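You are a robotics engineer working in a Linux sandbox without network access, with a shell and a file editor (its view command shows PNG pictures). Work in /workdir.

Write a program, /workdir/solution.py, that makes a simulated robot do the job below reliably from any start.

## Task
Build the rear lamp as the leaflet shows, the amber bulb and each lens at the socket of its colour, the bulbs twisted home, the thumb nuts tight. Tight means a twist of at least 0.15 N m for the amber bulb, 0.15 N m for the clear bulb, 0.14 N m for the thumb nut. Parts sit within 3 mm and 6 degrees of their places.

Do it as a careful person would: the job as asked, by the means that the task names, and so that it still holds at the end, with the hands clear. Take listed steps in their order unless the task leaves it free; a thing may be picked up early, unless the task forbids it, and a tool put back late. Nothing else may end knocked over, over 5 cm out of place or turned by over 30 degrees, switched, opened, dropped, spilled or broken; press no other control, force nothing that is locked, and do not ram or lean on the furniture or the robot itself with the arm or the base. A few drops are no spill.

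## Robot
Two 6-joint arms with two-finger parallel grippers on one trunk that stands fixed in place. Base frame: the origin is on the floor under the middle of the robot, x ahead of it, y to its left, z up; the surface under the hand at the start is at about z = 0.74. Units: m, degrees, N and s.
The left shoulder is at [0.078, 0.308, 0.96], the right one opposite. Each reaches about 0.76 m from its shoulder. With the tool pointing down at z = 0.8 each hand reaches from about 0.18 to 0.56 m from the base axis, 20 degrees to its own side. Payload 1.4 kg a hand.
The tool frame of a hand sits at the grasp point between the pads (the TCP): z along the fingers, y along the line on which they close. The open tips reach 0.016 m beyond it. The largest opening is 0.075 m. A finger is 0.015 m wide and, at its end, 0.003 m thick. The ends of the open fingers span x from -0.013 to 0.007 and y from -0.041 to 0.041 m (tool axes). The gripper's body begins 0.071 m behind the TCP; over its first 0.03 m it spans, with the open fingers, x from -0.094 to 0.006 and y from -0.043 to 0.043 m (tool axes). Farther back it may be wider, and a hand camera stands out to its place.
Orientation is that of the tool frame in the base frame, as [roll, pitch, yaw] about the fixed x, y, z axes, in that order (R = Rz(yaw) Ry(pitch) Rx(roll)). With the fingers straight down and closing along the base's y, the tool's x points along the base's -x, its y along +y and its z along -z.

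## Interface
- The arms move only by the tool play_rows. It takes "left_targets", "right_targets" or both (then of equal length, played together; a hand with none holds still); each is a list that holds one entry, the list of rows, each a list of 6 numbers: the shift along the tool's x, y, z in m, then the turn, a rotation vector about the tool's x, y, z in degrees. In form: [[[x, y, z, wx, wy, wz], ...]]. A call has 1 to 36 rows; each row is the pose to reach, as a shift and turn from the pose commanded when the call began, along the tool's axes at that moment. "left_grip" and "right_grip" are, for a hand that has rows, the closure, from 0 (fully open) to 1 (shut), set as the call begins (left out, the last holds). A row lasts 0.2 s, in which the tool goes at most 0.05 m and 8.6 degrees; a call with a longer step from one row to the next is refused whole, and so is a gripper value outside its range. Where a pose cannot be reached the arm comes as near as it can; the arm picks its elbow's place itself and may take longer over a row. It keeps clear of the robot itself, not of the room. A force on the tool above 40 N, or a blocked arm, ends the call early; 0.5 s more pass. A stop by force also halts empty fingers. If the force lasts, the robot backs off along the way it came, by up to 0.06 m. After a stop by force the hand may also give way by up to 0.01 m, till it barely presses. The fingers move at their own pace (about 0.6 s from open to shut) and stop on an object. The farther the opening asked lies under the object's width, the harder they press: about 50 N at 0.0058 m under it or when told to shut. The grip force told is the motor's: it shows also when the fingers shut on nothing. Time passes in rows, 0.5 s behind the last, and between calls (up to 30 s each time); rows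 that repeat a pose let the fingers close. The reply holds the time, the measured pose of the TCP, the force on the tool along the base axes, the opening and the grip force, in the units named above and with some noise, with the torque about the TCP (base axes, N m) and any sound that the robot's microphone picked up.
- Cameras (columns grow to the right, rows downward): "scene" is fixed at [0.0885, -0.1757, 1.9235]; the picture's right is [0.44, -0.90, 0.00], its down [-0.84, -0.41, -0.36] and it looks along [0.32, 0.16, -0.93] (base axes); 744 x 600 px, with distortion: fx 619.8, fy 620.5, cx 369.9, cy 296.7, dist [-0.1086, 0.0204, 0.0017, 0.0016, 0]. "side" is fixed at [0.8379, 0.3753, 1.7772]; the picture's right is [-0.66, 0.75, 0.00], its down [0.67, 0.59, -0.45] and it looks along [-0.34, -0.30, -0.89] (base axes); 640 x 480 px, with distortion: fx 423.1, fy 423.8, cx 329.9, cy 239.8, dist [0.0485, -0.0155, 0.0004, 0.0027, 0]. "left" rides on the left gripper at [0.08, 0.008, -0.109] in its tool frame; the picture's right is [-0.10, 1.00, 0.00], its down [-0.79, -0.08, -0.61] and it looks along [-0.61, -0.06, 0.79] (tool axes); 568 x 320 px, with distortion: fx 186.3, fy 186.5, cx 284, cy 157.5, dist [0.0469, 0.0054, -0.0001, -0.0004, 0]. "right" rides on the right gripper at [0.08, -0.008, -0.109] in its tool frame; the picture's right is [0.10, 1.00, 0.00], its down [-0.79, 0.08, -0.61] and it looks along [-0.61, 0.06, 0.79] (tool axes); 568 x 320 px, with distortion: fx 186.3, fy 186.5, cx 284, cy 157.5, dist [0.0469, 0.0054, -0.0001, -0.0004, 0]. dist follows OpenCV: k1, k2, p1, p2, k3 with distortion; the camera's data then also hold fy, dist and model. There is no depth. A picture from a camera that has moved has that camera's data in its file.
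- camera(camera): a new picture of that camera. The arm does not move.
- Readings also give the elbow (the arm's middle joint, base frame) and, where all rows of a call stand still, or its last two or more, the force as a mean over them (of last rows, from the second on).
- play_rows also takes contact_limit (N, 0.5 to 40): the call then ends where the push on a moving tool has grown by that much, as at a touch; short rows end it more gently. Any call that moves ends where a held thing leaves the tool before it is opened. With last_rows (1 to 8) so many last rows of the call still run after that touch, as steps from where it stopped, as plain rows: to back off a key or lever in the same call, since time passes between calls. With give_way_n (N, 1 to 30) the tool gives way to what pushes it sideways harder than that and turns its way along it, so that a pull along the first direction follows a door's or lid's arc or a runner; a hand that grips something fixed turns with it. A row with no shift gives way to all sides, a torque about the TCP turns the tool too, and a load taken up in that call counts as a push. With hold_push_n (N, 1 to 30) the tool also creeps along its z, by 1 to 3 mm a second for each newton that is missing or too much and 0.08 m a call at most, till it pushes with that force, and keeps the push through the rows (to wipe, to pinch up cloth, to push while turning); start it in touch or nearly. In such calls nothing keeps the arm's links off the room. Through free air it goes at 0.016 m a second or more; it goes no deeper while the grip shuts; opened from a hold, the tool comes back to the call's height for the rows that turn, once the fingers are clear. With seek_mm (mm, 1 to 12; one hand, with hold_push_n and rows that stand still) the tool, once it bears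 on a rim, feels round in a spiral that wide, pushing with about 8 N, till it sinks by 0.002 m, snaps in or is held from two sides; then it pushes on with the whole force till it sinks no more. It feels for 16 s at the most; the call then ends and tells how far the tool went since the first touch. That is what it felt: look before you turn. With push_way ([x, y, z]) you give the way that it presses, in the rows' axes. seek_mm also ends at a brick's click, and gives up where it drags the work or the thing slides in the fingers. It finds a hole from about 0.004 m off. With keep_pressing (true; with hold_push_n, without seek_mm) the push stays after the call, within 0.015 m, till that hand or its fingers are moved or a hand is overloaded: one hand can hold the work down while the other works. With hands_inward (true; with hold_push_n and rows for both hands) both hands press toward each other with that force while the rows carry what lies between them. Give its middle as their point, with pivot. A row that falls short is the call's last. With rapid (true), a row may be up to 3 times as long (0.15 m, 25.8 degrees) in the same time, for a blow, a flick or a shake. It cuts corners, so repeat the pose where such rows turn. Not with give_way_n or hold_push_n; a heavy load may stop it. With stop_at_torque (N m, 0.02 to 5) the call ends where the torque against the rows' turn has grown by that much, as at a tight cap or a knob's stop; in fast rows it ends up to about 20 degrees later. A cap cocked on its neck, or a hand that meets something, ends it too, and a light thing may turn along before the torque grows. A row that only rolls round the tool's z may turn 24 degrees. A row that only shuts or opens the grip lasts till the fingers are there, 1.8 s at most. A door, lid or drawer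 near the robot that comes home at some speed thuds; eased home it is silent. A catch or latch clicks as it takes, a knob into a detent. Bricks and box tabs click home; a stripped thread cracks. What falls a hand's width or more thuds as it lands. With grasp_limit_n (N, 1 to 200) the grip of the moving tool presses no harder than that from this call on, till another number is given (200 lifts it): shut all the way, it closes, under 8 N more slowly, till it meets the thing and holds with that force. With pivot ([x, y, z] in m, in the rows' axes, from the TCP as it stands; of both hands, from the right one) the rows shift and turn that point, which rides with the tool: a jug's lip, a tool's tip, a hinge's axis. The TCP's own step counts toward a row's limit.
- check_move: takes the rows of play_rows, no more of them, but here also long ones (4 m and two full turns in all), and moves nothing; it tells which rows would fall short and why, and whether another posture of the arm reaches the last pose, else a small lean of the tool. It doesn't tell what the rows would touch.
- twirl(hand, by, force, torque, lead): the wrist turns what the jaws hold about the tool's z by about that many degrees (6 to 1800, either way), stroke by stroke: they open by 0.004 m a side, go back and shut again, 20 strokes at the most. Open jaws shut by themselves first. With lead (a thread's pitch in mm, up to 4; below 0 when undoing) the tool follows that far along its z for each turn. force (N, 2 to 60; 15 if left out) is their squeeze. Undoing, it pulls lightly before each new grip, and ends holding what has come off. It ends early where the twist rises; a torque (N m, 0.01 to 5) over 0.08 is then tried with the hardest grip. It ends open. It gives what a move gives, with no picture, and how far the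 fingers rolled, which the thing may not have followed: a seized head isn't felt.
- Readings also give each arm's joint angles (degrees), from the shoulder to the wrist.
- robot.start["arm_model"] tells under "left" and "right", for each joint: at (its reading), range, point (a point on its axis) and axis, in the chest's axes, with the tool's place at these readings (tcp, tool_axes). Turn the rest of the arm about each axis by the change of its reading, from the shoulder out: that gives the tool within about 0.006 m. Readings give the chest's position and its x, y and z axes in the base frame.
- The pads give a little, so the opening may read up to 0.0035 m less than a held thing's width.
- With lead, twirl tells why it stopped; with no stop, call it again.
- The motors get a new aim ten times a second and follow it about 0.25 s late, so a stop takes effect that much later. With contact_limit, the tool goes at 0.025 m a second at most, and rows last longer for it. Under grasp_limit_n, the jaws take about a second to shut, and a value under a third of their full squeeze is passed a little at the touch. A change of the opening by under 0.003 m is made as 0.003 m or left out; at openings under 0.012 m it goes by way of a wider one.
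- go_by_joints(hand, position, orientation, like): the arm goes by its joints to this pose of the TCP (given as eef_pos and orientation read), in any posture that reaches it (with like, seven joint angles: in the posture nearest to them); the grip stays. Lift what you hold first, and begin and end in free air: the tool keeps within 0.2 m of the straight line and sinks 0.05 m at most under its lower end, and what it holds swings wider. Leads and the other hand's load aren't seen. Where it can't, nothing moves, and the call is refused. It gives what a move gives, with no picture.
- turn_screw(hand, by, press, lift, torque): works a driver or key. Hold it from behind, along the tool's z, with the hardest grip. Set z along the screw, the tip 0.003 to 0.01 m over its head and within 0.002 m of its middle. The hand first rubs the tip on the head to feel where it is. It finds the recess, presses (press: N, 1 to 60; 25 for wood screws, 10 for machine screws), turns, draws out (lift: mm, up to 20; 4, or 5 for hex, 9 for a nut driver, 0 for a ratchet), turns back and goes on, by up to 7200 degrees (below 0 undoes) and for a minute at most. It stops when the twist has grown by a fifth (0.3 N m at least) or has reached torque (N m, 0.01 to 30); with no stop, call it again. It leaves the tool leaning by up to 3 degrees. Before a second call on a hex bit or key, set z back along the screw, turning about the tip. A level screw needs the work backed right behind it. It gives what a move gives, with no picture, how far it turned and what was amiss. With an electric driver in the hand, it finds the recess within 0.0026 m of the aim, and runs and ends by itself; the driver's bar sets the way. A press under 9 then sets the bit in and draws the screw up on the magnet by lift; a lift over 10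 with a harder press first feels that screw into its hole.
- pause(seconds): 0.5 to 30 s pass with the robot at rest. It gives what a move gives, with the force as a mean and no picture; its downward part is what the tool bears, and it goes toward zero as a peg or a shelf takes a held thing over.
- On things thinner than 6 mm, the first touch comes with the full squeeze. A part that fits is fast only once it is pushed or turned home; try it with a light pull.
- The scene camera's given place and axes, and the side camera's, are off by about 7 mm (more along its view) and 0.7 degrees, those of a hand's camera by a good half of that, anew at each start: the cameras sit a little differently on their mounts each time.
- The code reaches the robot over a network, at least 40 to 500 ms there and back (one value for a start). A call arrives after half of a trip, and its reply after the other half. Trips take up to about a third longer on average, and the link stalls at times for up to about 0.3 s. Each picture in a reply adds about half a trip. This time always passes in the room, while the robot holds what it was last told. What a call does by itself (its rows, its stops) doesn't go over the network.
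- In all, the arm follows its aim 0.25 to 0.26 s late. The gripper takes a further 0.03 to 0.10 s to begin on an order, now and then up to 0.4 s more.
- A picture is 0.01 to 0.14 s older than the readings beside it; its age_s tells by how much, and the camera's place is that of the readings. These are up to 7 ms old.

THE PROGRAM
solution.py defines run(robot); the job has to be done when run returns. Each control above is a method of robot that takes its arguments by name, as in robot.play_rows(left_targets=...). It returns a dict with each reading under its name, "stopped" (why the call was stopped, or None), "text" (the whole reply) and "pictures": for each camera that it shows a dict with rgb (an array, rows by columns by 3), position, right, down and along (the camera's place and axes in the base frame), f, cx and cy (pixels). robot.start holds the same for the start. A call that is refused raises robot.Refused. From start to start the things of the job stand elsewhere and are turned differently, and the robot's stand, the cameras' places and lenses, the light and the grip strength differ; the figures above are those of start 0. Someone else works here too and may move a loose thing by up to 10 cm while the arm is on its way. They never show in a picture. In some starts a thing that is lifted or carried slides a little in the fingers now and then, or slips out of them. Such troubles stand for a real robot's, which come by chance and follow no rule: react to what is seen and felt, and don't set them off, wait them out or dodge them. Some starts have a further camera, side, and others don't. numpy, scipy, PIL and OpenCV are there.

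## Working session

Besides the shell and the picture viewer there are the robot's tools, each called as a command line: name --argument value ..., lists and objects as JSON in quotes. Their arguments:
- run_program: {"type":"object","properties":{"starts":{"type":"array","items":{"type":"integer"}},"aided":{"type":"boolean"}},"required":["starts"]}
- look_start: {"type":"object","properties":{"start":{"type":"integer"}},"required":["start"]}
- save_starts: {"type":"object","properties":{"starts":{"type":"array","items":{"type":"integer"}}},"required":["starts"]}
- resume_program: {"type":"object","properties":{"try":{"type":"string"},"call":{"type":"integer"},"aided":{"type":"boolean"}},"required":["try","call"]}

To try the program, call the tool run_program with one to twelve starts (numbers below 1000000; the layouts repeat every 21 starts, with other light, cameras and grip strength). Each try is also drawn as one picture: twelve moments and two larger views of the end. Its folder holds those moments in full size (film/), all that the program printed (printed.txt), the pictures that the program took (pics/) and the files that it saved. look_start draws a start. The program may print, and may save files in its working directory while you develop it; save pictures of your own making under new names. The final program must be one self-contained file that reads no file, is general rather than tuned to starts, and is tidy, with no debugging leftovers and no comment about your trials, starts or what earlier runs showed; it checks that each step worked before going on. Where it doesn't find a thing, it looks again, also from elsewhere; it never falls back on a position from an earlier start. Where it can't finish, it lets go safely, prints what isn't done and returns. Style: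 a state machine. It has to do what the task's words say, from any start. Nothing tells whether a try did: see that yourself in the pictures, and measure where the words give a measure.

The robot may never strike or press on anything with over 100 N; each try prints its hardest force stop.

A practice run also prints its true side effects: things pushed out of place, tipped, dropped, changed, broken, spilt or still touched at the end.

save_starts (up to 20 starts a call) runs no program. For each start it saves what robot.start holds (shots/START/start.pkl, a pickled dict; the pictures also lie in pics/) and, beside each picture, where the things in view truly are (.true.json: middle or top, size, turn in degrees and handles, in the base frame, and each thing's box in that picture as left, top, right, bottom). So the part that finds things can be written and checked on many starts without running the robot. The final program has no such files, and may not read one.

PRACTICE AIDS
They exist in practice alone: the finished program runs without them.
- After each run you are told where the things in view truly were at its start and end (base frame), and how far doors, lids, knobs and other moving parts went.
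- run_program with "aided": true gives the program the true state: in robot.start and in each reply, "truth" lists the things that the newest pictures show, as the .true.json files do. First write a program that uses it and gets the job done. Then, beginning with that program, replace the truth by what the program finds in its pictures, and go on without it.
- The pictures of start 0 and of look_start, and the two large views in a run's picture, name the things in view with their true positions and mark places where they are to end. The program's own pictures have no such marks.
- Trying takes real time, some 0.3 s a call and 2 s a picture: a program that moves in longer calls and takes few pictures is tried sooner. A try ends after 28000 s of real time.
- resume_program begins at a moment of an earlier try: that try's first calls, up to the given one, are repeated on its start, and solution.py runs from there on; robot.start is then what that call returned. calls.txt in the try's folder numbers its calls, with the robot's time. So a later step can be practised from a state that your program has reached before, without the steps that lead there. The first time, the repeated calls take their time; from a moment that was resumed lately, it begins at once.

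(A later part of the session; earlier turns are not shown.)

```bash
cd /workdir; cat src/p4_arm.py
```

```text
# ---------------------------------------------------------------- an arm

# The errors of an arm: zeros and gains of its joints, their sag, its foot, its camera's mount, and a rest that drifts.
ZERO, GAIN, SAG, FOOT, MOUNT, DRIFT = (slice(*ends) for ends in itertools.pairwise((0, 6, 12, 15, 21, 27, 33)))
DRIFT_VARIANCE = np.diag(spread(0.6, 0.6, 0.1, 0.1))
MID_POSTURE = rad([0, 35, 95, 50, 0, 0])
BACKLASH = rad([0.12, 0.08, 0.04, 0.03, 0.06, 0.08])
PARTING_SPEED = rad(6)
ROWS, ROW_TIME = 36, 0.2


class Trouble(Exception):
    """Something is not as expected; the robot has to step back and look again."""


def overhang(q):
    """How far the hand stands out from the shoulder, the elbow and the wrist."""
    links = np.sin(np.cumsum(q[..., 1:4], -1) - (0, ELBOW_BEND, 0)) * (UPPER_ARM, FOREARM, 0.2)
    return np.cumsum(links[..., ::-1], -1)[..., ::-1]


def eased(length, step):
    """Fractions of a way that start and end gently and advance by step at most."""
    n = 1
    while True:
        pace = np.minimum(np.minimum(np.arange(1, n + 1), np.arange(n, 0, -1)) / 3, 1)
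        if pace.sum() * step >= length:
            return np.cumsum(pace) / pace.sum()
        n += 1


class Arm:
    """Joint readings q, the true tool pose T that they stand for, and moves that allow for the joints' friction."""

    def __init__(self, robot, hand, belief):
        self.robot, self.hand, self.belief = robot, hand, belief
        self.errors, self.play_taken = np.zeros(DRIFT.stop), np.zeros(6)
        self.q, self.held, self.held_width = None, None, 0.0
        self.read(robot.start)
        self.aim, self.aim_known = self.q.copy(), False
        self.mount = inv(forward(hand, self.q)[0]) @ View(robot.start["pictures"][hand]).told
        self.drag_scale = np.ones((2, 6))
        self.seen_at = self.q.copy()
        belief.reset(self, self.prior())

    def prior(self):
        sigma = np.r_[rad([1, 1, 1, 4, 4, 4]), [0.006] * 6, rad([0.8] * 3), [7 * MM] * 3, rad([0.3, 0.3, 0.01]),
                      [3 * MM] * 3, rad([0.4] * 3), np.sqrt(DRIFT_VARIANCE)]
        # The wrong zeros turn the hand, but leave its tip near its place.
        mix, T = np.eye(len(sigma)), forward(self.hand, MID_POSTURE)[0]
        for j, dq in enumerate(np.eye(6) * 1e-5):
            mix[FOOT, j][:3] = -gap(T, forward(self.hand, MID_POSTURE + dq)[0])[:3] / 1e-5
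        return mix @ np.diag(sigma ** 2) @ mix.T

    # The model of the arm

    def slip(self, q, errors):
        """True joint angles less their readings."""
        d = errors[ZERO] + errors[GAIN] * (q - MID_POSTURE)
        d[..., 1:4] += errors[SAG] * (overhang(q) - overhang(MID_POSTURE))
        return d

    def foot(self, errors):
        home = pose(p=ARM_BASE[self.hand])
        return moved(home, errors[FOOT]) @ inv(home)

    def tool(self, errors):
        q = self.q - self.play_taken + self.slip(self.q, errors)
        return moved(self.foot(errors) @ forward(self.hand, q)[0], errors[DRIFT])

    def tool_at(self, q):
        true = forward(self.hand, q + self.slip(q, self.errors))[0]
        return moved(self.foot(self.errors) @ true, self.errors[DRIFT])

    def camera(self, errors):
        return self.tool(errors) @ moved(self.mount, errors[MOUNT])

    def reading_for(self, T):
        q = inverse(self.hand, inv(self.foot(self.errors)) @ moved(T, -self.errors[DRIFT]))
        return q - self.slip(q - self.slip(q, self.errors), self.errors)

    def jacobian(self, model):
        T = model(self.errors)
        return np.array([gap(T, model(self.errors + d)) for d in np.eye(len(self.errors)) * 1e-6]).T / 1e-6

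    def blocks(self):
        return [(self, self.jacobian(self.tool))]

    def nudge(self, d):
        self.errors = self.errors + d
        self.T = self.tool(self.errors)

    # Readings

    def read(self, reply):
        hand = self.hand
        turn = Rotation.from_euler("xyz", reply[f"{hand}_orientation"], degrees=True).as_matrix()
        j, flip = reply[f"{hand}_joint angles"], -SIDE[hand]
        told = rad([flip * j[0], j[1], j[3], j[4], flip * (j[5] - 90), flip * j[6]])
        self.set_joints(self.refined(told, pose(turn, reply[f"{hand}_eef_pos"]), rad(0.4)))
        self.width, self.squeeze = reply[f"{hand}_grip_width"], reply[f"{hand}_gripper_force"]
        self.force, self.moment = np.array(reply[f"{hand}_contact_force"]), np.array(reply[f"{hand}_moment"])

    def refined(self, q, T, most):
        """The joint angles for a pose as read, unless they are far from the rougher angles q."""
        fine = inverse(self.hand, T)
        return fine if np.abs(fine - q).max() < most else q

    def set_joints(self, q):
        if self.q is not None:
            self.play_taken = np.clip(self.play_taken + q - self.q, -BACKLASH, BACKLASH)
        self.q = q
        self.T = self.tool(self.errors)

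    def picture(self):
        for _ in range(3):
            view = View(self.robot.camera(camera=self.hand)["pictures"][self.hand])
            told = view.told @ inv(self.mount)
            if norm(gap(forward(self.hand, self.q)[0], told)[:3]) < 2.5 * MM:
                self.set_joints(self.refined(self.q, told, rad(1)))
                break
            self.read(self.robot.pause(seconds=1))
        keep = np.ones(len(self.errors))
        keep[DRIFT] = np.exp(-norm((self.q - self.seen_at) * (1, 1, 1, 0.5, 0.5, 0.3)) / rad(40))
        self.belief.fade(self, keep, np.r_[np.zeros(DRIFT.start), DRIFT_VARIANCE])
        self.nudge(self.errors * (keep - 1))
        self.seen_at = self.q.copy()
        view.T = self.camera(self.errors)
        return view

    def bulk(self):
        """Sets of points that each span one piece of the arm."""
        joints, around = forward(self.hand, self.q)[1], box((-55, 55), (-55, 55), (-55, 55))
        return ([np.vstack([a + around, b + around]) for a, b in itertools.pairwise(joints)]
                + [apply(self.T, box((-125, 15), (-85, 85), (-190, 40))),
                   apply(self.T, box((0, 110), (-30, 30), (-140, -90)))])

    # Moves

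    def drag(self, q, way):
        """How far the aim must lead joints that turn the given way."""
        load = np.abs(overhang(q))
        size = rad([0.3, 0.3 + 2.6 * load[0], 0.4 + 1.3 * load[1], 0.7, 0.65, 0.6])
        return way * size * np.where(way > 0, *self.drag_scale)

    def play(self, aims, grip=None, **options):
        """Plays rows of joint aims."""
        self.resync()
        aims = np.clip(aims, JOINT_LOW - rad(2), JOINT_HIGH + rad(2))
        poses = [forward(self.hand, self.aim)[0]]
        for q in aims:
            d = gap(poses[-1], forward(self.hand, q)[0])
            n = int(max(norm(d[:3]) / 0.048, norm(d[3:]) / rad(8.3))) + 1
            poses += [moved(poses[-1], d * k / n) for k in range(1, n + 1)]
        if grip is not None:
            options[f"{self.hand}_grip"] = float(np.clip(1 - grip / OPENING, 0, 1))
        for first in range(0, len(poses) - 1, ROWS):
            steps = [inv(poses[first]) @ T for T in poses[first + 1:first + 1 + ROWS]]
            rows = [[*map(float, D[:3, 3]), *map(float, deg(rotvec(D[:3, :3])))] for D in steps]
            reply = self.robot.play_rows(**{f"{self.hand}_targets": [rows]}, **options)
            self.read(reply)
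            if reply["stopped"] or "out of reach" in reply["text"]:
                self.aim_known = False
            if reply["stopped"]:
                raise Trouble(f"the {self.hand} arm stopped: {reply['stopped']}")
            if self.held and self.width < self.held_width / 2:
                raise Trouble(f"the {self.held.name} slipped out")
        self.aim = aims[-1]

    def resync(self):
        """Makes the aim known again, after a call that changed it by itself."""
        if not self.aim_known:
            T = forward(self.hand, self.q)[0]
            angles = Rotation.from_matrix(T[:3, :3]).as_euler("xyz", degrees=True)
            self.aim, self.aim_known = self.q.copy(), True
            self.read(self.robot.go_by_joints(hand=self.hand, position=T[:3, 3].tolist(), orientation=angles.tolist()))

    def paced(self, path):
        """Adds rows where the true joints part quickly from their readings, which they do only at a slow pace."""
        if np.isnan(path).any():
            raise Trouble(f"the {self.hand} arm cannot reach that far")
        path = np.vstack([self.q, path])
        apart = np.nan_to_num(inverse(self.hand, np.array([self.tool_at(q) for q in path])) - path)
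        counts = np.abs(np.diff(apart, axis=0)).max(1) // (PARTING_SPEED * ROW_TIME) + 1
        return [a + (b - a) * (k + 1) / n for a, b, n in zip(path, path[1:], counts) for k in range(int(n))]

    def follow(self, path, free=True):
        """Takes the joints through the given readings, leading each by its friction, which free moves measure."""
        self.resync()
        aims, at, way = [], self.q.copy(), np.zeros(6)
        for q in self.paced(path):
            turning = np.abs(q - at) > rad(0.08) + BACKLASH
            way = np.where(turning, np.sign(q - at), way)
            at = np.where(turning, q, at)
            aims.append(np.where(way == 0, self.aim, q + self.drag(q, way)))
        self.play(aims)
        if free and self.aim_known:
            size = (self.aim - self.q) / self.drag(self.q, np.where(way == 0, 1, way))
            for j in np.nonzero(way)[0]:
                self.drag_scale[int(way[j] < 0), j] *= 1 + 0.3 * np.clip(size[j] - 1, -0.5, 0.5)

    def travel(self, stops, speed):
        """Goes through joint space by way of the readings stops."""
        path = []
        for start, goal in itertools.pairwise([self.q, *stops]):
            samples = [forward(self.hand, start + t * (goal - start))[0] for t in np.linspace(0, 1, 13)]
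            steps = np.array([gap(A, B) for A, B in itertools.pairwise(samples)])
            length = 12 * np.maximum(norm(steps[:, :3], axis=1), 0.3 * norm(steps[:, 3:], axis=1)).max()
            path += [start + t * (goal - start) for t in eased(length, speed * ROW_TIME)]
        self.follow(path)

    def glide(self, T, speed=0.06, free=True):
        """Takes the tool along a straight line to the true pose T."""
        d = gap(self.T, T)
        length = max(norm(d[:3]), 0.2 * norm(d[3:]))
        self.follow([self.reading_for(moved(self.T, t * d)) for t in eased(length, speed * ROW_TIME)], free)

    def settle(self, T, across, up=np.inf):
        """Comes down to T again and again in the same way, each time allowing for what it missed by before."""
        allowance = np.zeros(3)
        for gain in (0, 0.5, 0.4, 0.3, 0.3):
            miss = gap(T, self.T)[:3]
            if norm(miss[:2]) < across and abs(miss[2]) < up:
                break
            allowance -= gain * np.clip(miss, -5 * MM, 5 * MM)
            goal, above = (self.reading_for(shift(*allowance + UP * z) @ T) for z in (0, 8 * MM))
            if np.isnan([goal, above]).any():
                break
            way = np.where(goal > above, 1, -1)
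            run_up = np.maximum(np.abs(goal - above), rad([0.5, 0, 0.5, 0.8, 0.8, 0.8])) * way
            lead = self.drag(goal, way)
            self.play([goal - run_up - lead] * 3 + [goal + lead - t * run_up for t in (1, 0.7, 0.4, 0.15, 0)])

    def sink(self, height):
        """Goes on straight down to a height, with the leads that the joints have."""
        way = [shift(z=t * (height - self.T[2, 3])) @ self.T for t in eased(abs(height - self.T[2, 3]), 5 * MM)]
        path = self.reading_for(np.array(way)) - self.reading_for(self.T) + self.q
        self.play(np.array(self.paced(path)) + self.aim - self.q)

    def open(self, width):
        self.held = None
        for _ in range(3):
            self.play([self.q], grip=width)
            if abs(self.width - width) < 4 * MM:
                break

    def shut(self, force):
        for _ in range(4):
            before = self.width
            self.play([self.q], grip=0, grasp_limit_n=force)
            if self.squeeze > 0.3 * force and abs(self.width - before) < 0.7 * MM:
                break


class FixedCamera:
    """A camera in the room, whose true place is a little off its given one."""

    def __init__(self, robot, name, belief):
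        self.robot, self.name, self.errors = robot, name, np.zeros(6)
        self.told = View(robot.start["pictures"][name]).told
        belief.reset(self, spread(7, 10, 0.7, 0.7))

    def camera(self, errors):
        return moved(self.told, errors)

    def jacobian(self, model):
        return np.eye(6)

    def nudge(self, d):
        self.errors = self.errors + d

    def picture(self):
        view = View(self.robot.camera(camera=self.name)["pictures"][self.name])
        view.T = self.camera(self.errors)
        return view
```

```bash
cd /workdir && cat src/p5a_parts.py
```

```text
# ---------------------------------------------------------------- the things of the job

class Status(enum.IntEnum):
    LOST = 0        # its place is unknown
    SPOTTED = 1     # found by its colour and plan
    KNOWN = 2       # its outline was fitted in a picture from nearby
    SEATED = 3      # in the lamp
    DONE = 4        # in the lamp, and checked or turned home


def turns(count, span=2 * np.pi):
    return [rot_z(a) for a in np.arange(count) * span / count]


ALL_ROUND = np.array([pose(R) for R in turns(36)])
END_FOR_END = np.array([pose(R) for R in turns(2)])
SEAT_TOLERANCE = 3.5 * MM

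# A way to hold a part: the tool's pose in the part's frame.
Grip = collections.namedtuple("Grip", "tool cost")
# A way in which a part may lie, with its covariance; the unusual ones must fit better by their handicap.
Stance = collections.namedtuple("Stance", "T cov handicap")


def pinch(point, pitch, depth, yaw=0.0):
    """The tool, leant by pitch degrees, with a point between its pads and depth short of their tips."""
    return pose(pointing_down(yaw, rad(pitch), yaw), point) @ shift(z=depth - FINGER[0, 0])


def pinch_above(point, pitch, yaw=0.0):
    """As pinch, with the lowest corner of the tips at the height of the point."""
    G = pinch(point, pitch, 4 * MM, yaw)
    return shift(z=point[2] - apply(G, TIP)[:, 2].min()) @ G


def grips_over(height, pitches, cost):
    return [Grip(pinch_above((0, 0, height), pitch), cost(pitch)) for pitch in pitches]


def capsized_grips(shape, height):
    """Grips on a part that lies upside down, with the tips at a height over what it lies on."""
    flip = pose(rot_y(np.pi), UP * shape.z[-1])
    return [Grip(flip @ tool, cost) for tool, cost in grips_over(height, range(-55, 56, 5), lambda p: 1 + (p / 40) ** 2)]


class Item(Thing):
    """A thing that is looked for on the bench, by its stuff and by its section at a height."""
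    stuff, section, raised, least_fit, size_doubt, fallen = "other", 0.0, 0.0, 0.55, 1e-4, False
    headings = turns(45, np.pi)
    doubt = spread(5, 0.3, 0.1, 2)

    def __init__(self, belief, name, shape, extras=()):
        super().__init__(belief, name, shape, extras)
        self.status = Status.LOST

    def resting(self, R, x, y, floor=0.0):
        """Its pose with the axes R, its middle over x, y and its lowest point at the height floor."""
        p = (x, y, 0) - R @ self.shape.centre
        return pose(R, (p[0], p[1], BENCH + floor - (self.shape.cloud @ R[2]).min()))

    def spot(self, overview, world):
        poses = [self.resting(R, 0, 0, self.raised) for R in self.headings]
        return overview.find(self.stuff, self.shape, poses, self.raised + self.section)

    def stances(self, world):
        return [Stance(self.T, spread(30, 0.1, 0.1, 8), 0.15)]

    def read(self, view):
        """Takes from a picture, to which its outline was fitted, what the outline does not tell."""


class Leaflet(Item):
    """A sheet that leans back from its foot."""
    SLOPE = pose(rot_y(rad(-59)))

    def __init__(self, belief):
        super().__init__(belief, "leaflet", LEAFLET_FOOT, [(LEAFLET_SHEET, self.SLOPE @ shift(LEAFLET_SHEET.half[0]))])

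    def spot(self, overview, world):
        across, up = np.linspace(-0.2, 0.2, 9), (0.008, 0.04, 0.1, 0.17, 0.25)
        sheet = apply(self.SLOPE, [(s, y, 0) for s in up for y in across])
        beside = apply(self.SLOPE, [(s, y, 0) for s in up[:4] for y in (-0.225, 0.225)])
        before = np.array([(-0.01, y, 0) for y in across])
        front, right, left = world.edges
        best, reach = np.array([front + 0.45, (right + left) / 2, 0]), np.array([0.25, 0.45, rad(24)])
        for counts in ((37, 61, 13), (11, 11, 9)):
            places = best + reach * np.stack(np.meshgrid(*[np.linspace(-1, 1, n) for n in counts]), -1).reshape(-1, 3)
            inside, *outside = (overview.mean(self.stuff, P, places) for P in (sheet, beside, before))
            scores = inside - np.mean(outside, 0)
            best, reach = places[scores.argmax()], reach * 3 / counts
        return scores.max(), on_bench(*best)


class Block(Item):
    stuff, section = "wood", 6 * MM


class Rest(Item):
    """The rack that a plate lies on at the start."""

    def __init__(self, belief, plate):
        super().__init__(belief, f"rest of the {plate.name}", REST_SPINE,
                         [(REST_BAR, shift(x)) for x in (-0.115, -0.037, 0.037, 0.115)])
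        self.status = Status.KNOWN
        self.lay_under(plate)

    def lay_under(self, plate):
        self.put(shift(z=-plate.raised) @ plate.T, spread(0.1, 0.1, 0.01, 0.01))


class Housing(Item):
    stuff, section = "black", 20 * MM

    def __init__(self, belief):
        glands = [(GLAND, spin @ shift(0.108, 0.047, 0.004)) for spin in END_FOR_END]
        super().__init__(belief, "housing", HOUSING,
                         glands + [(SOCKET, shift(x)) for x in SOCKETS] + [(STUD, shift(x)) for x in STUDS])
        self.sockets, self.fitted = {}, []

    @property
    def least_fit(self):
        """Plates and lenses have play in their seats, so the outline of the whole fits less well."""
        return 0.45 if any(isinstance(part, Plate) for part in self.fitted) else 0.55

    def features(self):
        plates = [part for part in self.fitted if isinstance(part, Plate)]
        fitted = [(part.shape, part.local) for part in self.fitted if part not in plates[:-1]]
        if plates:
            return [(SEALED.get(shape, shape), offset) for shape, offset in self.pieces()[:1] + fitted]
        return self.pieces() + [(FITTED.get(shape, shape), offset) for shape, offset in fitted]

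    def spot(self, overview, world):
        top = next((plate for plate in (world.bezel, world.seal) if plate.parent is self), None)
        if top is None:
            score, T = super().spot(overview, world)
        else:
            poses = [on_bench(0, 0, heading(R[:, 0]), top.seat) for R in self.headings]
            score, T = overview.find(top.stuff, top.shape, poses, top.seat + top.section)
            T = shift(z=-top.seat) @ T
        return score, T @ END_FOR_END[int(T[:3, 0] @ self.T[:3, 0] < 0)]

    def is_under(self, part):
        return (np.abs(apply(inv(self.T), part.middle())[:2]) < self.shape.half).all()

    def read(self, view):
        """Tells the colour of each socket, if the picture shows all three."""
        rings = [apply(self.T, circle(9.3 * MM, 26.5 * MM, 0, x)[:, :3]) for x in SOCKETS]
        if not self.sockets and all(view.shows(ring).mean() > 0.7 for ring in rings):
            pixels = [np.round(view.project(ring[view.shows(ring)])).astype(int) for ring in rings]
            r, g, b = np.log([view.rgb[u[:, 1], u[:, 0]].mean(0) + 4 for u in pixels]).T
            clear = np.argmin(r - b)
            red, amber = sorted({0, 1, 2} - {clear}, key=lambda i: g[i] - b[i])
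            self.sockets = {"amber": SOCKETS[amber], "red": SOCKETS[red], "clear": SOCKETS[clear]}


class Part(Item):
    """A loose part of the lamp. Heights are those of its foot over the bench, when it is over its seat: it hovers
    for a last look, is caught at the mouth if it is off, which is felt for at the probes, and is aimed down to aim.
    presses are points to rub it in by. One that is tippy or may have fallen can lie in more ways."""
    headings, spins = turns(1), ALL_ROUND
    tippy, side_tilt, steady_tilt = False, 90, 20
    rescue_grips, swivel, details = [], 2, []
    presses, rub, most_nudges, catch = (), 0.0, 0, 2.5 * MM
    in_hand, in_seat = spread(1.2, 0.8, 1.5, 1.5), spread(0.8, 0.6, 1, 0.1)
    seat_x, most_turn, turned, pressed = 0.0, 0, 0.0, False
    nudges, misses, fumbles, moves = 0, 0, 0, 0

    @property
    def grips(self):
        return self.usual_grips + (self.rescue_grips if self.fallen or self.is_toppled() else [])

    def features(self):
        return self.pieces() + [(shape, np.eye(4)) for shape in self.details]

    def may_be_rubbed(self):
        return self.nudges < self.most_nudges

    def over_seat(self, housing, height, x=None):
        return housing.T @ shift(self.seat_x if x is None else x, 0, height)

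    def at_release(self, housing, x=None):
        return self.over_seat(housing, max(self.seat, self.aim) + 3 * MM, x)

    def upright(self, x, y, floor=0.0):
        return self.resting(np.eye(3), x, y, floor)

    def on_side(self, x, y, count, floor=0.0, least_tilt=0):
        return [self.resting(R @ rot_y(rad(max(self.side_tilt, least_tilt))), x, y, floor) for R in turns(count)]

    def is_toppled(self):
        return tilt_of(self.T) > rad(45)

    def righted(self, T):
        """The nearest pose on the bench from which it can be let go into its usual stance."""
        back = rot(unit(np.cross(T[:3, 2], UP)) * max(tilt_of(T) - rad(self.steady_tilt), 0))
        return self.resting(back @ T[:3, :3], *apply(T, self.shape.centre)[:2])

    def stance(self, T, cov, handicap):
        carry = lever(T[:3, 3] - apply(T, self.shape.centre))
        return Stance(T, carry @ cov @ carry.T, handicap)

    def stances(self, world):
        x, y, _ = self.middle()
        floors = world.floors(self)
        found = [self.stance(self.upright(x, y, floor), spread(7, 0.3, 0.2, 0.1), 0.03) for floor in floors]
        if world.may_lean(self):
            found.append(self.stance(self.upright(x, y, floors[-1]), spread(7, 5, 9, 0.1), 0.1))
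        for floor in floors if self.fallen or self.tippy else ():
            found += [self.stance(T, spread(7, 1, 3, 12), 0.05) for T in self.on_side(x, y, 12, floor)]
            found.append(self.stance(self.resting(rot_y(np.pi), x, y, floor), spread(7, 0.3, 0.2, 0.1), 0.05))
        return found

    def stances_at_seats(self, world):
        """In each seat nearby, and caught on its way in."""
        found = []
        for x in world.seats(self):
            seat = self.over_seat(world.housing, self.seat, x)
            if norm(seat[:2, 3] - self.middle()[:2]) < 0.04:
                lean = min(15, deg(8 * MM / self.shape.radius))
                found += [Stance(seat, self.in_seat, 0.0), self.stance(shift(z=0.01) @ seat, spread(4, 7, lean, 1), 0.1)]
        return found

    def set_downs(self, x, y):
        """Upright; a toppled part, which one grip may not turn so far, also atilt or on its side."""
        sides = self.on_side(x, y, 8, least_tilt=90 * (tilt_of(self.T) > rad(135))) if self.is_toppled() else []
        return [self.upright(x, y)] + [self.righted(T) for T in sides] + sides


class Reflector(Part):
    stuff, section, details, least_fit = "chrome", 26 * MM, [REFLECTOR_WALL], 0.48
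    tippy, side_tilt, steady_tilt = True, 62.5, 12
    usual_grips = grips_over(21.5 * MM, range(-45, 66, 5), lambda p: (p / 30) ** 2)
    rescue_grips = capsized_grips(REFLECTOR, 2 * MM)
    widths, opening, release, force = (46 * MM, 57 * MM), 68 * MM, 63 * MM, 50
    seat, hover, mouth, aim = 8 * MM, 40 * MM, 26.5 * MM, 7 * MM

    def __init__(self, belief):
        super().__init__(belief, "reflector", REFLECTOR)

    def spot(self, overview, world):
        """Upright it shows as a ring, and on its side as a blot."""
        score, T = overview.find("metal", Lathe([(20, 0), (20, 32)]), [self.upright(0, 0)], 20 * MM)
        return max(super().spot(overview, world), (0.7 * score, T), key=lambda option: option[0])


class Bulb(Part):
    side_tilt, steady_tilt, size_doubt = 82, 90, 0.05
    usual_grips = [Grip(pinch((0, 0, GLOBE), p, 6 * MM), (p / 50) ** 2) for p in range(-130, 131, 5)]
    widths, opening, release, force = (20 * MM, 28 * MM), 40 * MM, 36 * MM, 30
    seat, hover, mouth, aim = 13 * MM, 36 * MM, 26.5 * MM, 10 * MM
    in_hand, probes = spread(1.2, 0.8, 1.2, 4), (19.5 * MM, 14.5 * MM)
    easy_turn, most_turn, turn_opening = 40, 260, 38 * MM

    def __init__(self, belief, colour):
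        super().__init__(belief, f"{colour} bulb", BULB[colour])
        self.colour, self.details = colour, BULB_CAP[colour]
        self.stuff = "amber" if colour == "amber" else "grey"

    def spot(self, overview, world):
        found = [overview.find(self.stuff, self.shape, self.on_side(0, 0, 24), 11 * MM)]
        holes = world.bulb_holes()
        if len(holes):
            found.append(overview.find(self.stuff, self.shape, [self.upright(0, 0, 4 * MM)], 4 * MM + GLOBE,
                                       lambda P: norm(P[..., None, :2] - holes, axis=-1).min(-1) < 7 * MM))
        return max(found, key=lambda option: option[0])

    def stances(self, world):
        x, y, _ = self.middle()
        found = [self.stance(T, spread(6, 0.4, 0.7, 12), 0.03)
                 for floor in world.floors(self) for T in self.on_side(x, y, 12, floor)]
        return found + [self.stance(self.upright(*hole, 4 * MM), spread(2.5, 1, 2, 0.1), 0.0)
                        for hole in world.bulb_holes() if norm(hole - (x, y)) < 0.035]

    def stances_at_seats(self, world):
        """Also fallen over in a reflector."""
        fallen = pose(rot_y(rad(44)), (12 * MM, 0, 43 * MM)) @ pose(p=-self.shape.centre)
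        sockets = [world.housing.T @ shift(x) for x in SOCKETS]
        return super().stances_at_seats(world) + [
            self.stance(T @ pose(R) @ fallen, spread(2, 1.5, 4, 12), 0.0)
            for T in sockets if norm(T[:2, 3] - self.middle()[:2]) < 0.04 for R in turns(12)]

    def set_downs(self, x, y):
        return self.on_side(x, y, 8)

    def turn_grip(self, pitch, yaw):
        return pinch((0, 0, self.seat + GLOBE), pitch, 6.5 * MM, yaw)


class Lens(Part):
    section, side_tilt, steady_tilt = 18 * MM, 104, 75
    usual_grips = grips_over(11 * MM, range(-20, 56, 5), lambda p: (p / 30) ** 2)
    rescue_grips = capsized_grips(LENS["red"], 29 * MM)
    widths, opening, release, force = (50 * MM, 68 * MM), 73 * MM, 67 * MM, 25
    seat, hover, mouth, aim = 32 * MM, 52 * MM, 40 * MM, 30 * MM
    presses, rub, most_nudges, probes = [(0, 0, 38 * MM)], 6 * MM, 3, (33 * MM,)

    def __init__(self, belief, colour):
        super().__init__(belief, f"{colour} lens", LENS[colour])
        self.colour = self.stuff = colour

    def set_downs(self, x, y):
        """It does not stay on its side, so a toppled one is set on edge, to be folded down towards x, y."""
        if not self.is_toppled():
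            return [self.upright(x, y)]
        on_edge = [shift(*T[:2, 2] * 0.025) @ self.righted(T) for T in self.on_side(x, y, 12)]
        return on_edge + self.on_side(x, y, 4, least_tilt=179)


class Nut(Part):
    stuff, section, size_doubt, swivel = "black", 9 * MM, 0.03, 0.5
    usual_grips = grips_over(4 * MM, range(-10, 56, 5), lambda p: min((p / 18) ** 2, 8))
    rescue_grips = grips_over(4 * MM, range(60, 91, 5), lambda p: 8) + capsized_grips(NUT, 3 * MM)
    widths, opening, release, force = (15 * MM, 22 * MM), 36 * MM, 30 * MM, 30
    seat, hover, mouth, aim = 48 * MM, 56 * MM, 49 * MM, 44 * MM
    in_hand, probes, catch = spread(1.5, 0.4, 0.7, 0.7), (44 * MM,), 1 * MM
    easy_turn, most_turn, turn_opening = 1800, 3400, 32 * MM

    def __init__(self, belief):
        super().__init__(belief, "thumb nut", NUT)

    def read(self, view):
        """Upside down it has much the same outline, but shows the dark hole of its thread."""
        rings = [self.middle() + circle(r * MM, 7 * MM, 0)[:, :3] for r in (1.2, 5.6)]
        if self.fallen and abs(self.T[2, 2]) > 0.9 and view.shows(rings[1]).all():
            hole, face = (np.median(sample(view.lab[..., 0], view.project(ring))) for ring in rings)
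            if face - hole < 0.8 if self.is_toppled() else face - hole > 2.2:
                self.put(self.T @ pose(rot_y(np.pi), 2 * self.shape.centre), spread(1, 0.3, 0.2, 0.1))

    def turn_grip(self, pitch, yaw):
        return pinch_above((0, 0, self.seat + (3 - min(self.turned / 360, 4.5)) * MM), pitch, yaw)


class Plate(Part):
    """Is held by the web between two holes, and drops the last of its way, as the fingers cannot follow."""
    headings, spins, raised = Item.headings, END_FOR_END, 17 * MM
    in_hand, in_seat = spread(1.5, 1, 1.5, 1.5), spread(0.8, 0.4, 0.08, 0.3)
    rub, most_nudges = 10 * MM, 16

    @staticmethod
    def web_grips(thickness, under, cost=0):
        """The tips reach so far under the plate, and the fingers cross it midway on the web."""
        grips, depth = [], under + thickness / 2
        edges = np.vstack([np.linspace(TIP[0], TIP[1], 40), np.linspace(TIP[0], (FINGER_FRONT, 0, -0.01), 40),
                           np.linspace(TIP[1], (FINGER[3, 1], 0, FINGER[3, 0]), 40)])
        for pitch, yaw in itertools.product(range(-30, 61, 3), (np.pi / 2, -np.pi / 2)):
            G = pinch_above((PITCH / 2 * MM, 0, -under), pitch, yaw)
            P = apply(G, edges)
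            across = P[np.abs(P[:, 2] - P[:, 2].min() - depth) < 0.5 * MM, 1]
            grips.append(Grip(shift(y=-(across.min() + across.max()) / 2) @ G, cost + (pitch / 30) ** 2))
        return grips

    def stances(self, world):
        x, y, _ = self.middle()
        R = rot_z(heading(self.T[:3, 0]))
        level, leaning = [self.resting(R, x, y, self.raised)], [self.T]
        if self.fallen:
            level.append(self.resting(R, x, y))
            leaning += [self.resting(R @ rot((rad(roll), 0, 0)), x, y, floor)
                        for roll, floor in ((0, 0.008), (0, 0.04), (-25, 0), (25, 0))]
        return ([Stance(T, spread(25, 0.3, 0.2, 8), 0.1) for T in level]
                + [Stance(T, spread(15, 10, 5, 8), 0.15) for T in leaning])

    def set_downs(self, x, y):
        return []


class Seal(Plate):
    stuff, section = "blue", 1 * MM
    usual_grips, rescue_grips = Plate.web_grips(SEAL.height, 6 * MM), Plate.web_grips(SEAL.height, -0.8 * MM, 2)
    widths, opening, release, force = (14 * MM, 29 * MM), 36 * MM, 27 * MM, 25
    seat, hover, mouth, aim = 30 * MM, 66 * MM, 49 * MM, 47 * MM
    presses, probes = [(x * MM, 0, SEAL.height) for x in (-PITCH / 2, PITCH / 2)], (47 * MM,)

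    def __init__(self, belief):
        super().__init__(belief, "seal", SEAL)


class Bezel(Plate):
    stuff, section = "grey", 4 * MM
    usual_grips, rescue_grips = Plate.web_grips(BEZEL.height, 6 * MM), Plate.web_grips(BEZEL.height, -0.8 * MM, 2)
    widths, opening, release, force = (10 * MM, 25 * MM), 30 * MM, 20 * MM, 40
    seat, hover, mouth, aim = 36 * MM, 80 * MM, 70 * MM, 65 * MM
    presses, probes = [(x * MM, 0, BEZEL.height) for x in (-118, 118)], (65 * MM,)

    def __init__(self, belief):
        super().__init__(belief, "bezel", BEZEL)
```

```bash
cd /workdir && cat src/p5b_world.py src/p4b_survey.py
```

```text
# ---------------------------------------------------------------- the world as known

class World:
    """Both arms, the cameras and all things, kept up to date by pictures."""

    def __init__(self, robot):
        self.belief = belief = Belief()
        self.arms = [Arm(robot, hand, belief) for hand in HANDS]
        self.cameras = [FixedCamera(robot, name, belief) for name in ("scene", "side") if name in robot.start["pictures"]]
        self.housing, self.seal, self.bezel = Housing(belief), Seal(belief), Bezel(belief)
        self.leaflet = Leaflet(belief)
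        self.blocks = [Block(belief, "reflector block", REFLECTOR_BLOCK, [(PEG, shift(x)) for x in (-0.08, 0, 0.08)]),
                       Block(belief, "bulb block", BULB_BLOCK)]
        self.lenses = [Lens(belief, colour) for colour in ("red", "amber", "clear")]
        self.reflectors = [Reflector(belief) for _ in SOCKETS]
        self.nuts = [Nut(belief) for _ in STUDS]
        self.bulbs = [Bulb(belief, colour) for colour in ("amber", "clear", "clear")]
        self.small_parts = self.lenses + self.reflectors + self.nuts + self.bulbs
        self.items = [self.leaflet, self.housing, self.seal, self.bezel] + self.blocks + self.small_parts
        self.rests, self.false_hits, self.mishaps, self.edges = {}, [], [], None

    def things(self, *ignore):
        """All things whose place is known, at least roughly."""
        return [t for t in self.items + list(self.rests.values()) if t.status > Status.LOST and t not in ignore]

    def seats(self, part):
        """The free places along the housing that a part may go to."""
        sockets = self.housing.sockets
        if not sockets:
            return []
        if isinstance(part, Plate):
            return [0.0]
        if isinstance(part, Lens) or isinstance(part, Bulb) and part.colour == "amber":
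            return [sockets[part.colour]]
        places = STUDS if isinstance(part, Nut) else [sockets["red"], sockets["clear"]] if isinstance(part, Bulb) else SOCKETS
        taken = [t.seat_x for t in self.small_parts if type(t) is type(part) and t.status >= Status.SEATED]
        return [x for x in places if x not in taken]

    def tick_off(self, part):
        part.status = Status.DONE
        if not part.most_turn:
            self.housing.fitted.append(part)

    @staticmethod
    def doubt(part, weight=1):
        """A part may not be in its seat after all, and has to be looked for. Doubts that weigh four are for good."""
        part.put(part.T, spread(5, 3, 3, 3))
        part.status = Status.LOST if isinstance(part, Plate) else Status.SPOTTED
        part.fallen, part.nudges = True, part.nudges + weight

    def dismiss(self, item):
        """A thing is not where it seemed to be; a small one is first looked for elsewhere."""
        if item in self.small_parts:
            self.false_hits.append((item.name, item.cloud()))
        item.status, item.fumbles = Status.LOST, 0

    def note_fall(self, part):
        """A dropped part may have knocked others on. It is lost, unless it is a small one over a broad thing."""
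        for other in self.small_parts:
            if other.status == Status.KNOWN and norm((other.middle() - part.middle())[:2]) < 0.1 + part.shape.radius:
                other.status = Status.SPOTTED
        floor = self.floors(part)[-1]
        part.put(part.resting(rot_z(heading(part.T[:3, 0])), *part.middle()[:2], floor), spread(8, 1, 1, 3))
        part.status, part.fallen = Status.SPOTTED if floor and part in self.small_parts else Status.LOST, True

    def notice_seated(self, part):
        """Takes a part that is found in a free seat, or near enough to be rubbed in, as seated, unless that was in vain."""
        near = 0.025 if part.may_be_rubbed() else 6 * MM if part.most_turn else SEAT_TOLERANCE
        for x in self.seats(part) if part.nudges < max(4, part.most_nudges) else ():
            seat = part.over_seat(self.housing, part.seat, x)
            d = gap(seat, part.T)
            if max(norm(d[:2]), d[2], tilt_of(part.T) * part.shape.radius) < near and d[2] > -8 * MM:
                part.put(seat, part.in_seat, self.housing)
                part.seat_x, part.status = x, Status.SEATED

    def bulb_holes(self):
        block = self.blocks[1]
        holes = apply(block.T, [(x, 0, 0) for x, _ in block.shape.holes])[:, :2]
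        return holes if block.status > Status.LOST else holes[:0]

    def floors(self, part):
        """The heights of the bench and of the broad things that a part may be lying on."""
        below = [t for t in self.things(part, self.leaflet) if isinstance(t.shape, Slab)
                 and (np.abs(apply(inv(t.T), part.middle())[:2]) < t.shape.half + 0.015).all()]
        return [0.0] + sorted(t.T[2, 3] + t.shape.height - BENCH for t in below)[-1:]

    def may_lean(self, part):
        """Whether a broad thing is near enough for the part to lean on it."""
        foot = (part.middle() * (1, 1, 0) + UP * (BENCH + 4 * MM))[None]
        return any(shape.distance(apply(inv(A), foot))[0] < part.shape.r.max() + 3 * MM
                   for t in self.things(part) if isinstance(t.shape, Slab) for shape, A in t.placed())

    # Finding things in the whole picture

    def survey(self, eye):
        """Looks for all lost things in one picture of a fixed camera or a hand."""
        view = self.picture(eye)
        overview = Overview(view)
        if eye is self.cameras[0]:
            self.edges = overview.bench_edges()
        front, right, left = self.edges
        overview.cover([(x, y, BENCH) for x in (front + 3 * MM, Overview.FAR) for y in (right + 6 * MM, left - 6 * MM)],
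                       0, inside=False)
        for P in [P for arm in self.arms if eye in self.cameras for P in arm.bulk()]:
            overview.cover(P)
        for thing in self.things(self.housing, self.seal, self.bezel):
            self.rule_out(overview, thing)
        overview.tops = overview.free
        for thing in self.things(*self.small_parts):
            self.rule_out(overview, thing)
        for second, item in itertools.product((False, True), self.items):
            if item.status == Status.LOST and item in self.small_parts:
                self.spot(eye, overview, item, 0.28 if second else 0.48, second and item.fallen and item in self.lenses)
            elif item.status == Status.LOST:
                self.spot(eye, overview, item, 0.3, item.fallen)

    def spot(self, eye, overview, item, least, on_top):
        """Takes the best place for a thing, if it scores enough; on_top, also on the housing and the plates."""
        free = overview.free
        overview.free = overview.tops if on_top else free
        for name, P in self.false_hits:
            if name == item.name:
                overview.cover(P)
        if item is self.blocks[1] and self.blocks[0].status > Status.LOST:
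            overview.cover(self.blocks[0].cloud())
        score, T = item.spot(overview, self)
        overview.free = free
        if score < least:
            return
        item.put(T, item.doubt + spread(60, 0, 0, 0))
        sight = unit(T[:3, 3] - overview.view.T[:3, 3])
        information = np.zeros((6, 6))
        information[:3, :3] = (np.eye(3) - np.outer(sight, sight)) / (3 * MM) ** 2
        self.take_in(eye, overview.view, item, Sighting(T, information))
        item.status = Status.SPOTTED
        self.rule_out(overview, item)

    def rule_out(self, overview, thing):
        """Keeps the search for other things off this one. Parts may lie on the wooden ones, so these stay open."""
        if not isinstance(thing, (Block, Rest)):
            P = thing.cloud()
            P = np.vstack([P, P * (1, 1, 0) + UP * BENCH]) if isinstance(thing.shape, Slab) else P
            overview.cover(P, 4 if isinstance(thing.shape, Slab) else 2)

    # Fitting outlines

    def picture(self, eye):
        """A picture in which the camera's own gripper is marked as blind."""
        view = eye.picture()
        if eye in self.arms:
            for sign in (1, -1):
                for near, far in itertools.pairwise(apply(eye.T, finger_corners(eye.width, sign))):
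                    view.blank(np.vstack([near, far]), 3)
            view.blank(apply(eye.T, box((-94, 7), (-50, 50), (-100, -70))), 5)
        return view

    def apparent(self, eye, thing):
        carry = lever(thing.T[:3, 3] - eye.camera(eye.errors)[:3, 3])
        return thing.blocks() + [(eye, -carry @ eye.jacobian(eye.camera))]

    def unsure_ways(self, part, other):
        """The level ways, as columns, in which a part's place by another thing is least and most sure."""
        carry = lever(part.T[:3, 3] - other.T[:3, 3])
        cov = self.belief.expected(part.blocks() + [(owner, -carry @ block) for owner, block in other.blocks()])
        ways = np.linalg.eigh(cov[:2, :2])[1][:, ::-1]
        return ways * np.sign(ways.sum(0))

    def sight(self, arm, view, thing, stance=None):
        """Fits a thing to the picture, where it is expected or in the given stance."""
        view.T = arm.camera(arm.errors)
        cov = self.belief.expected(self.apparent(arm, thing))
        own = self.housing.fitted if thing is self.housing else []
        others = [piece for t in self.things(thing, *own) for piece in t.placed()]
        T, cov = (thing.T, cov) if stance is None else (stance.T, cov + stance.cov)
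        return locate(view, thing.features(), T, cov, others, thing.size_doubt)

    def take_in(self, eye, view, thing, sighting):
        seen = inv(view.T) @ sighting.T
        self.belief.learn(self.apparent(eye, thing), lambda: gap(thing.T, eye.camera(eye.errors) @ seen),
                          sighting.information)

    def observe(self, arm, view, thing, stances=(), sure=0.8):
        """Takes in the stance that fits best, the expected one first. Tells whether any fitted."""
        best, chosen = self.sight(arm, view, thing), None
        at_rest = thing in self.small_parts and thing.status == Status.KNOWN and thing.parent is None
        merit = 1.25 * best.evidence(thing.least_fit - 0.1) if at_rest else best.evidence(thing.least_fit)
        if thing.status < Status.KNOWN and not (best.length > 18 and self.has_room(thing, best.T)):
            best, merit = Sighting(thing.T), 0
        for stance in () if best.good(sure) else stances:
            sighting = self.sight(arm, view, thing, stance)
            evidence = sighting.evidence(thing.least_fit, stance.handicap)
            if evidence > max(merit, LEAST_EVIDENCE) and self.has_room(thing, sighting.T):
                best, chosen, merit = sighting, stance, evidence
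        if merit <= 0:
            return False
        if chosen is not None:
            thing.put(chosen.T, chosen.cov + spread(3, 0, 0, 0), thing.parent)
        self.take_in(arm, view, thing, best)
        return True

    def has_room(self, thing, T):
        """Whether a small part could be at T without sticking in a block, or in a thing whose place is well known."""
        P = apply(T, thing.shape.cloud)
        solids = [(shape, A, 5.5 * MM if t in self.blocks else 4 * MM) for t in self.things(thing)
                  if t.status >= Status.KNOWN or t in self.blocks for shape, A in t.placed()]
        return thing not in self.small_parts or all(shape.distance(apply(inv(A), P)).min() > -depth
                                                    for shape, A, depth in solids)

    def landmarks(self, view):
        """The things that help to tell where the hand is, broad ones first."""
        return [t for t in [self.housing, self.bezel, self.seal] + self.lenses + self.reflectors + self.nuts
                if t.status == Status.KNOWN and t.parent is None
                and norm(t.middle() - view.T[:3, 3]) < 0.28 + t.shape.radius and view.shows(t.cloud()).mean() > 0.35]

    def look(self, arm, *leave):
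        """Takes a hand picture and learns from the landmarks in it, but for the given things."""
        view = self.picture(arm)
        for thing in self.landmarks(view):
            if thing not in leave:
                sighting = self.sight(arm, view, thing)
                if sighting.good(thing.least_fit + 0.15, 20):
                    self.take_in(arm, view, thing, sighting)
        return view

    def identify(self, arm, view, item):
        """Finds out how a thing lies that is about where it is believed to be."""
        sure = 0.8 if item.status >= Status.KNOWN else 0.9
        stances = item.stances(self) + (item.stances_at_seats(self) if isinstance(item, Part) else [])
        if not self.observe(arm, view, item, stances, sure):
            return False
        item.status, view.T = Status.KNOWN, arm.camera(arm.errors)
        item.read(view)
        if isinstance(item, Part):
            self.notice_seated(item)
        return True

    def learn_mount(self, arm):
        """Tells from the outline of the open fingers how the camera sits on the hand."""
        view = arm.picture()
        fingers = Thing(self.belief, "fingers", Fingers())
        fingers.put(arm.T, spread(0.2, 0.4, 0.1, 0.1), arm)
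        sighting = locate(view, fingers.pieces(), fingers.T, self.belief.expected(self.apparent(arm, fingers)))
        if sighting.good(0.6, 60):
            self.take_in(arm, view, fingers, sighting)
        return sighting.good(0.6, 60)


# ---------------------------------------------------------------- finding things on the bench

class Overview:
    """Tells the stuffs in a picture by their colour against the bench, and finds things by their plan."""
    NEAR, REACHED, FAR, WIDE = 0.15, 0.83, 0.95, 0.8

    def __init__(self, view):
        self.view = view
        light, red, blue = view.against_bench
        grey = ramp(blue, 0.015, 0.05) * ramp(np.abs(red), 0.25, 0.12)
        self.stuffs = {
            "bench": ramp(np.abs(light), 0.35, 0.25) * ramp(np.hypot(red, blue), 0.08, 0.05),
            "black": ramp(light, -0.4, -0.65) * grey,
            "blue": ramp(red, -0.3, -0.6) * ramp(blue, 0.25, 0.45),
            "grey": grey * ramp(light, -0.7, -0.45),
            "clear": grey * ramp(light, -0.3, -0.12),
            "wood": ramp(red, 0.08, 0.15) * ramp(red, 0.45, 0.35) * ramp(blue, -0.15, -0.25),
            "amber": ramp(red, 0.33, 0.42) * ramp(blue, -0.45, -0.65),
            "red": ramp(red, 0.5, 0.8) * ramp(blue, -0.6, -0.3),
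            "chrome": np.maximum(ramp(light, -0.25, -0.45), grey * ramp(light, 0, -0.2))
                      * ramp(blue, -0.3, -0.15) * ramp(np.abs(red), 0.35, 0.2)}
        self.stuffs.update(other=1 - self.stuffs["bench"], metal=np.maximum(self.stuffs["chrome"], self.stuffs["grey"]))
        self.free = self.tops = 1 - view.blind

    def grid(self, step, height):
        x, y = np.meshgrid(np.arange(self.NEAR, self.FAR, step), np.arange(-self.WIDE, self.WIDE, step), indexing="ij")
        return np.dstack([x, y, np.full_like(x, BENCH + height)])

    def sample(self, stuff, P):
        u = self.view.project(P).astype(np.float32)
        return cv2.remap(self.stuffs[stuff] * self.free, u[..., 0], u[..., 1], cv2.INTER_LINEAR)

    def mean(self, stuff, P, places):
        """The share of a stuff at the points P of a thing, for each of its places x, y, yaw."""
        u = self.view.project(at_places(P, places)).astype(np.float32)
        return cv2.remap(self.stuffs[stuff], u[..., 0], u[..., 1], cv2.INTER_LINEAR).mean(1)

    def bench_edges(self):
        """The x of the bench's front, and the y of its right and its left end."""
        P = self.grid(2 * MM, 0)
        xs, ys, bench = P[:, 0, 0], P[0, :, 1], self.sample("bench", P)
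        front = xs[np.argmax(cv2.blur(bench[:, np.abs(ys) < 0.45], (1, 3)).mean(1) > 0.4)]
        inside = ys[bench[(xs > front) & (xs < front + 0.4)].mean(0) > 0.4]
        return front, inside[0], inside[-1]

    def cover(self, P, margin=1, inside=True):
        """Rules out the part of the picture that the points span, or all but that part."""
        hull = cv2.convexHull(np.round(self.view.project(P)).astype(np.int32))
        mask = cv2.polylines(cv2.fillConvexPoly(np.zeros_like(self.free), hull, 1), [hull], True, 1, 2 * margin + 1)
        self.free = self.free * (mask != inside)

    def find(self, stuff, shape, poses, height, allowed=None):
        """The best score for the section of a shape at a height, in one of the poses about the origin, and its pose."""
        long = shape.radius > 0.08
        step = 4 * MM if long else 2 * MM
        P = self.grid(step, height)
        plan, n = self.sample(stuff, P), int((shape.radius + 0.02) / step)
        x, y = np.mgrid[-n:n + 1, -n:n + 1] * step
        barred = P[..., 0] > self.REACHED if allowed is None else ~allowed(P)
        found = []
        for T in poses:
            local = apply(inv(T), np.dstack([x, y, np.full_like(x, BENCH + height)]))
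            d = shape.distance(local)
            within, around = d < -0.5 * MM, (d > 3 * MM) & (d < 10 * MM)
            ends = np.abs(local[..., 0]) > shape.half[0] - shape.corner / 2 if long else x > 0
            kernel = within / within.sum() - sum(side / side.sum() for side in (around & ends, around & ~ends)) / 2
            score = np.where(barred, -1, cv2.filter2D(plan, -1, kernel, borderType=cv2.BORDER_REPLICATE))
            i = np.unravel_index(score.argmax(), score.shape)
            found.append((score[i], shift(*P[i][:2]) @ T))
        return max(found, key=lambda option: option[0])
```

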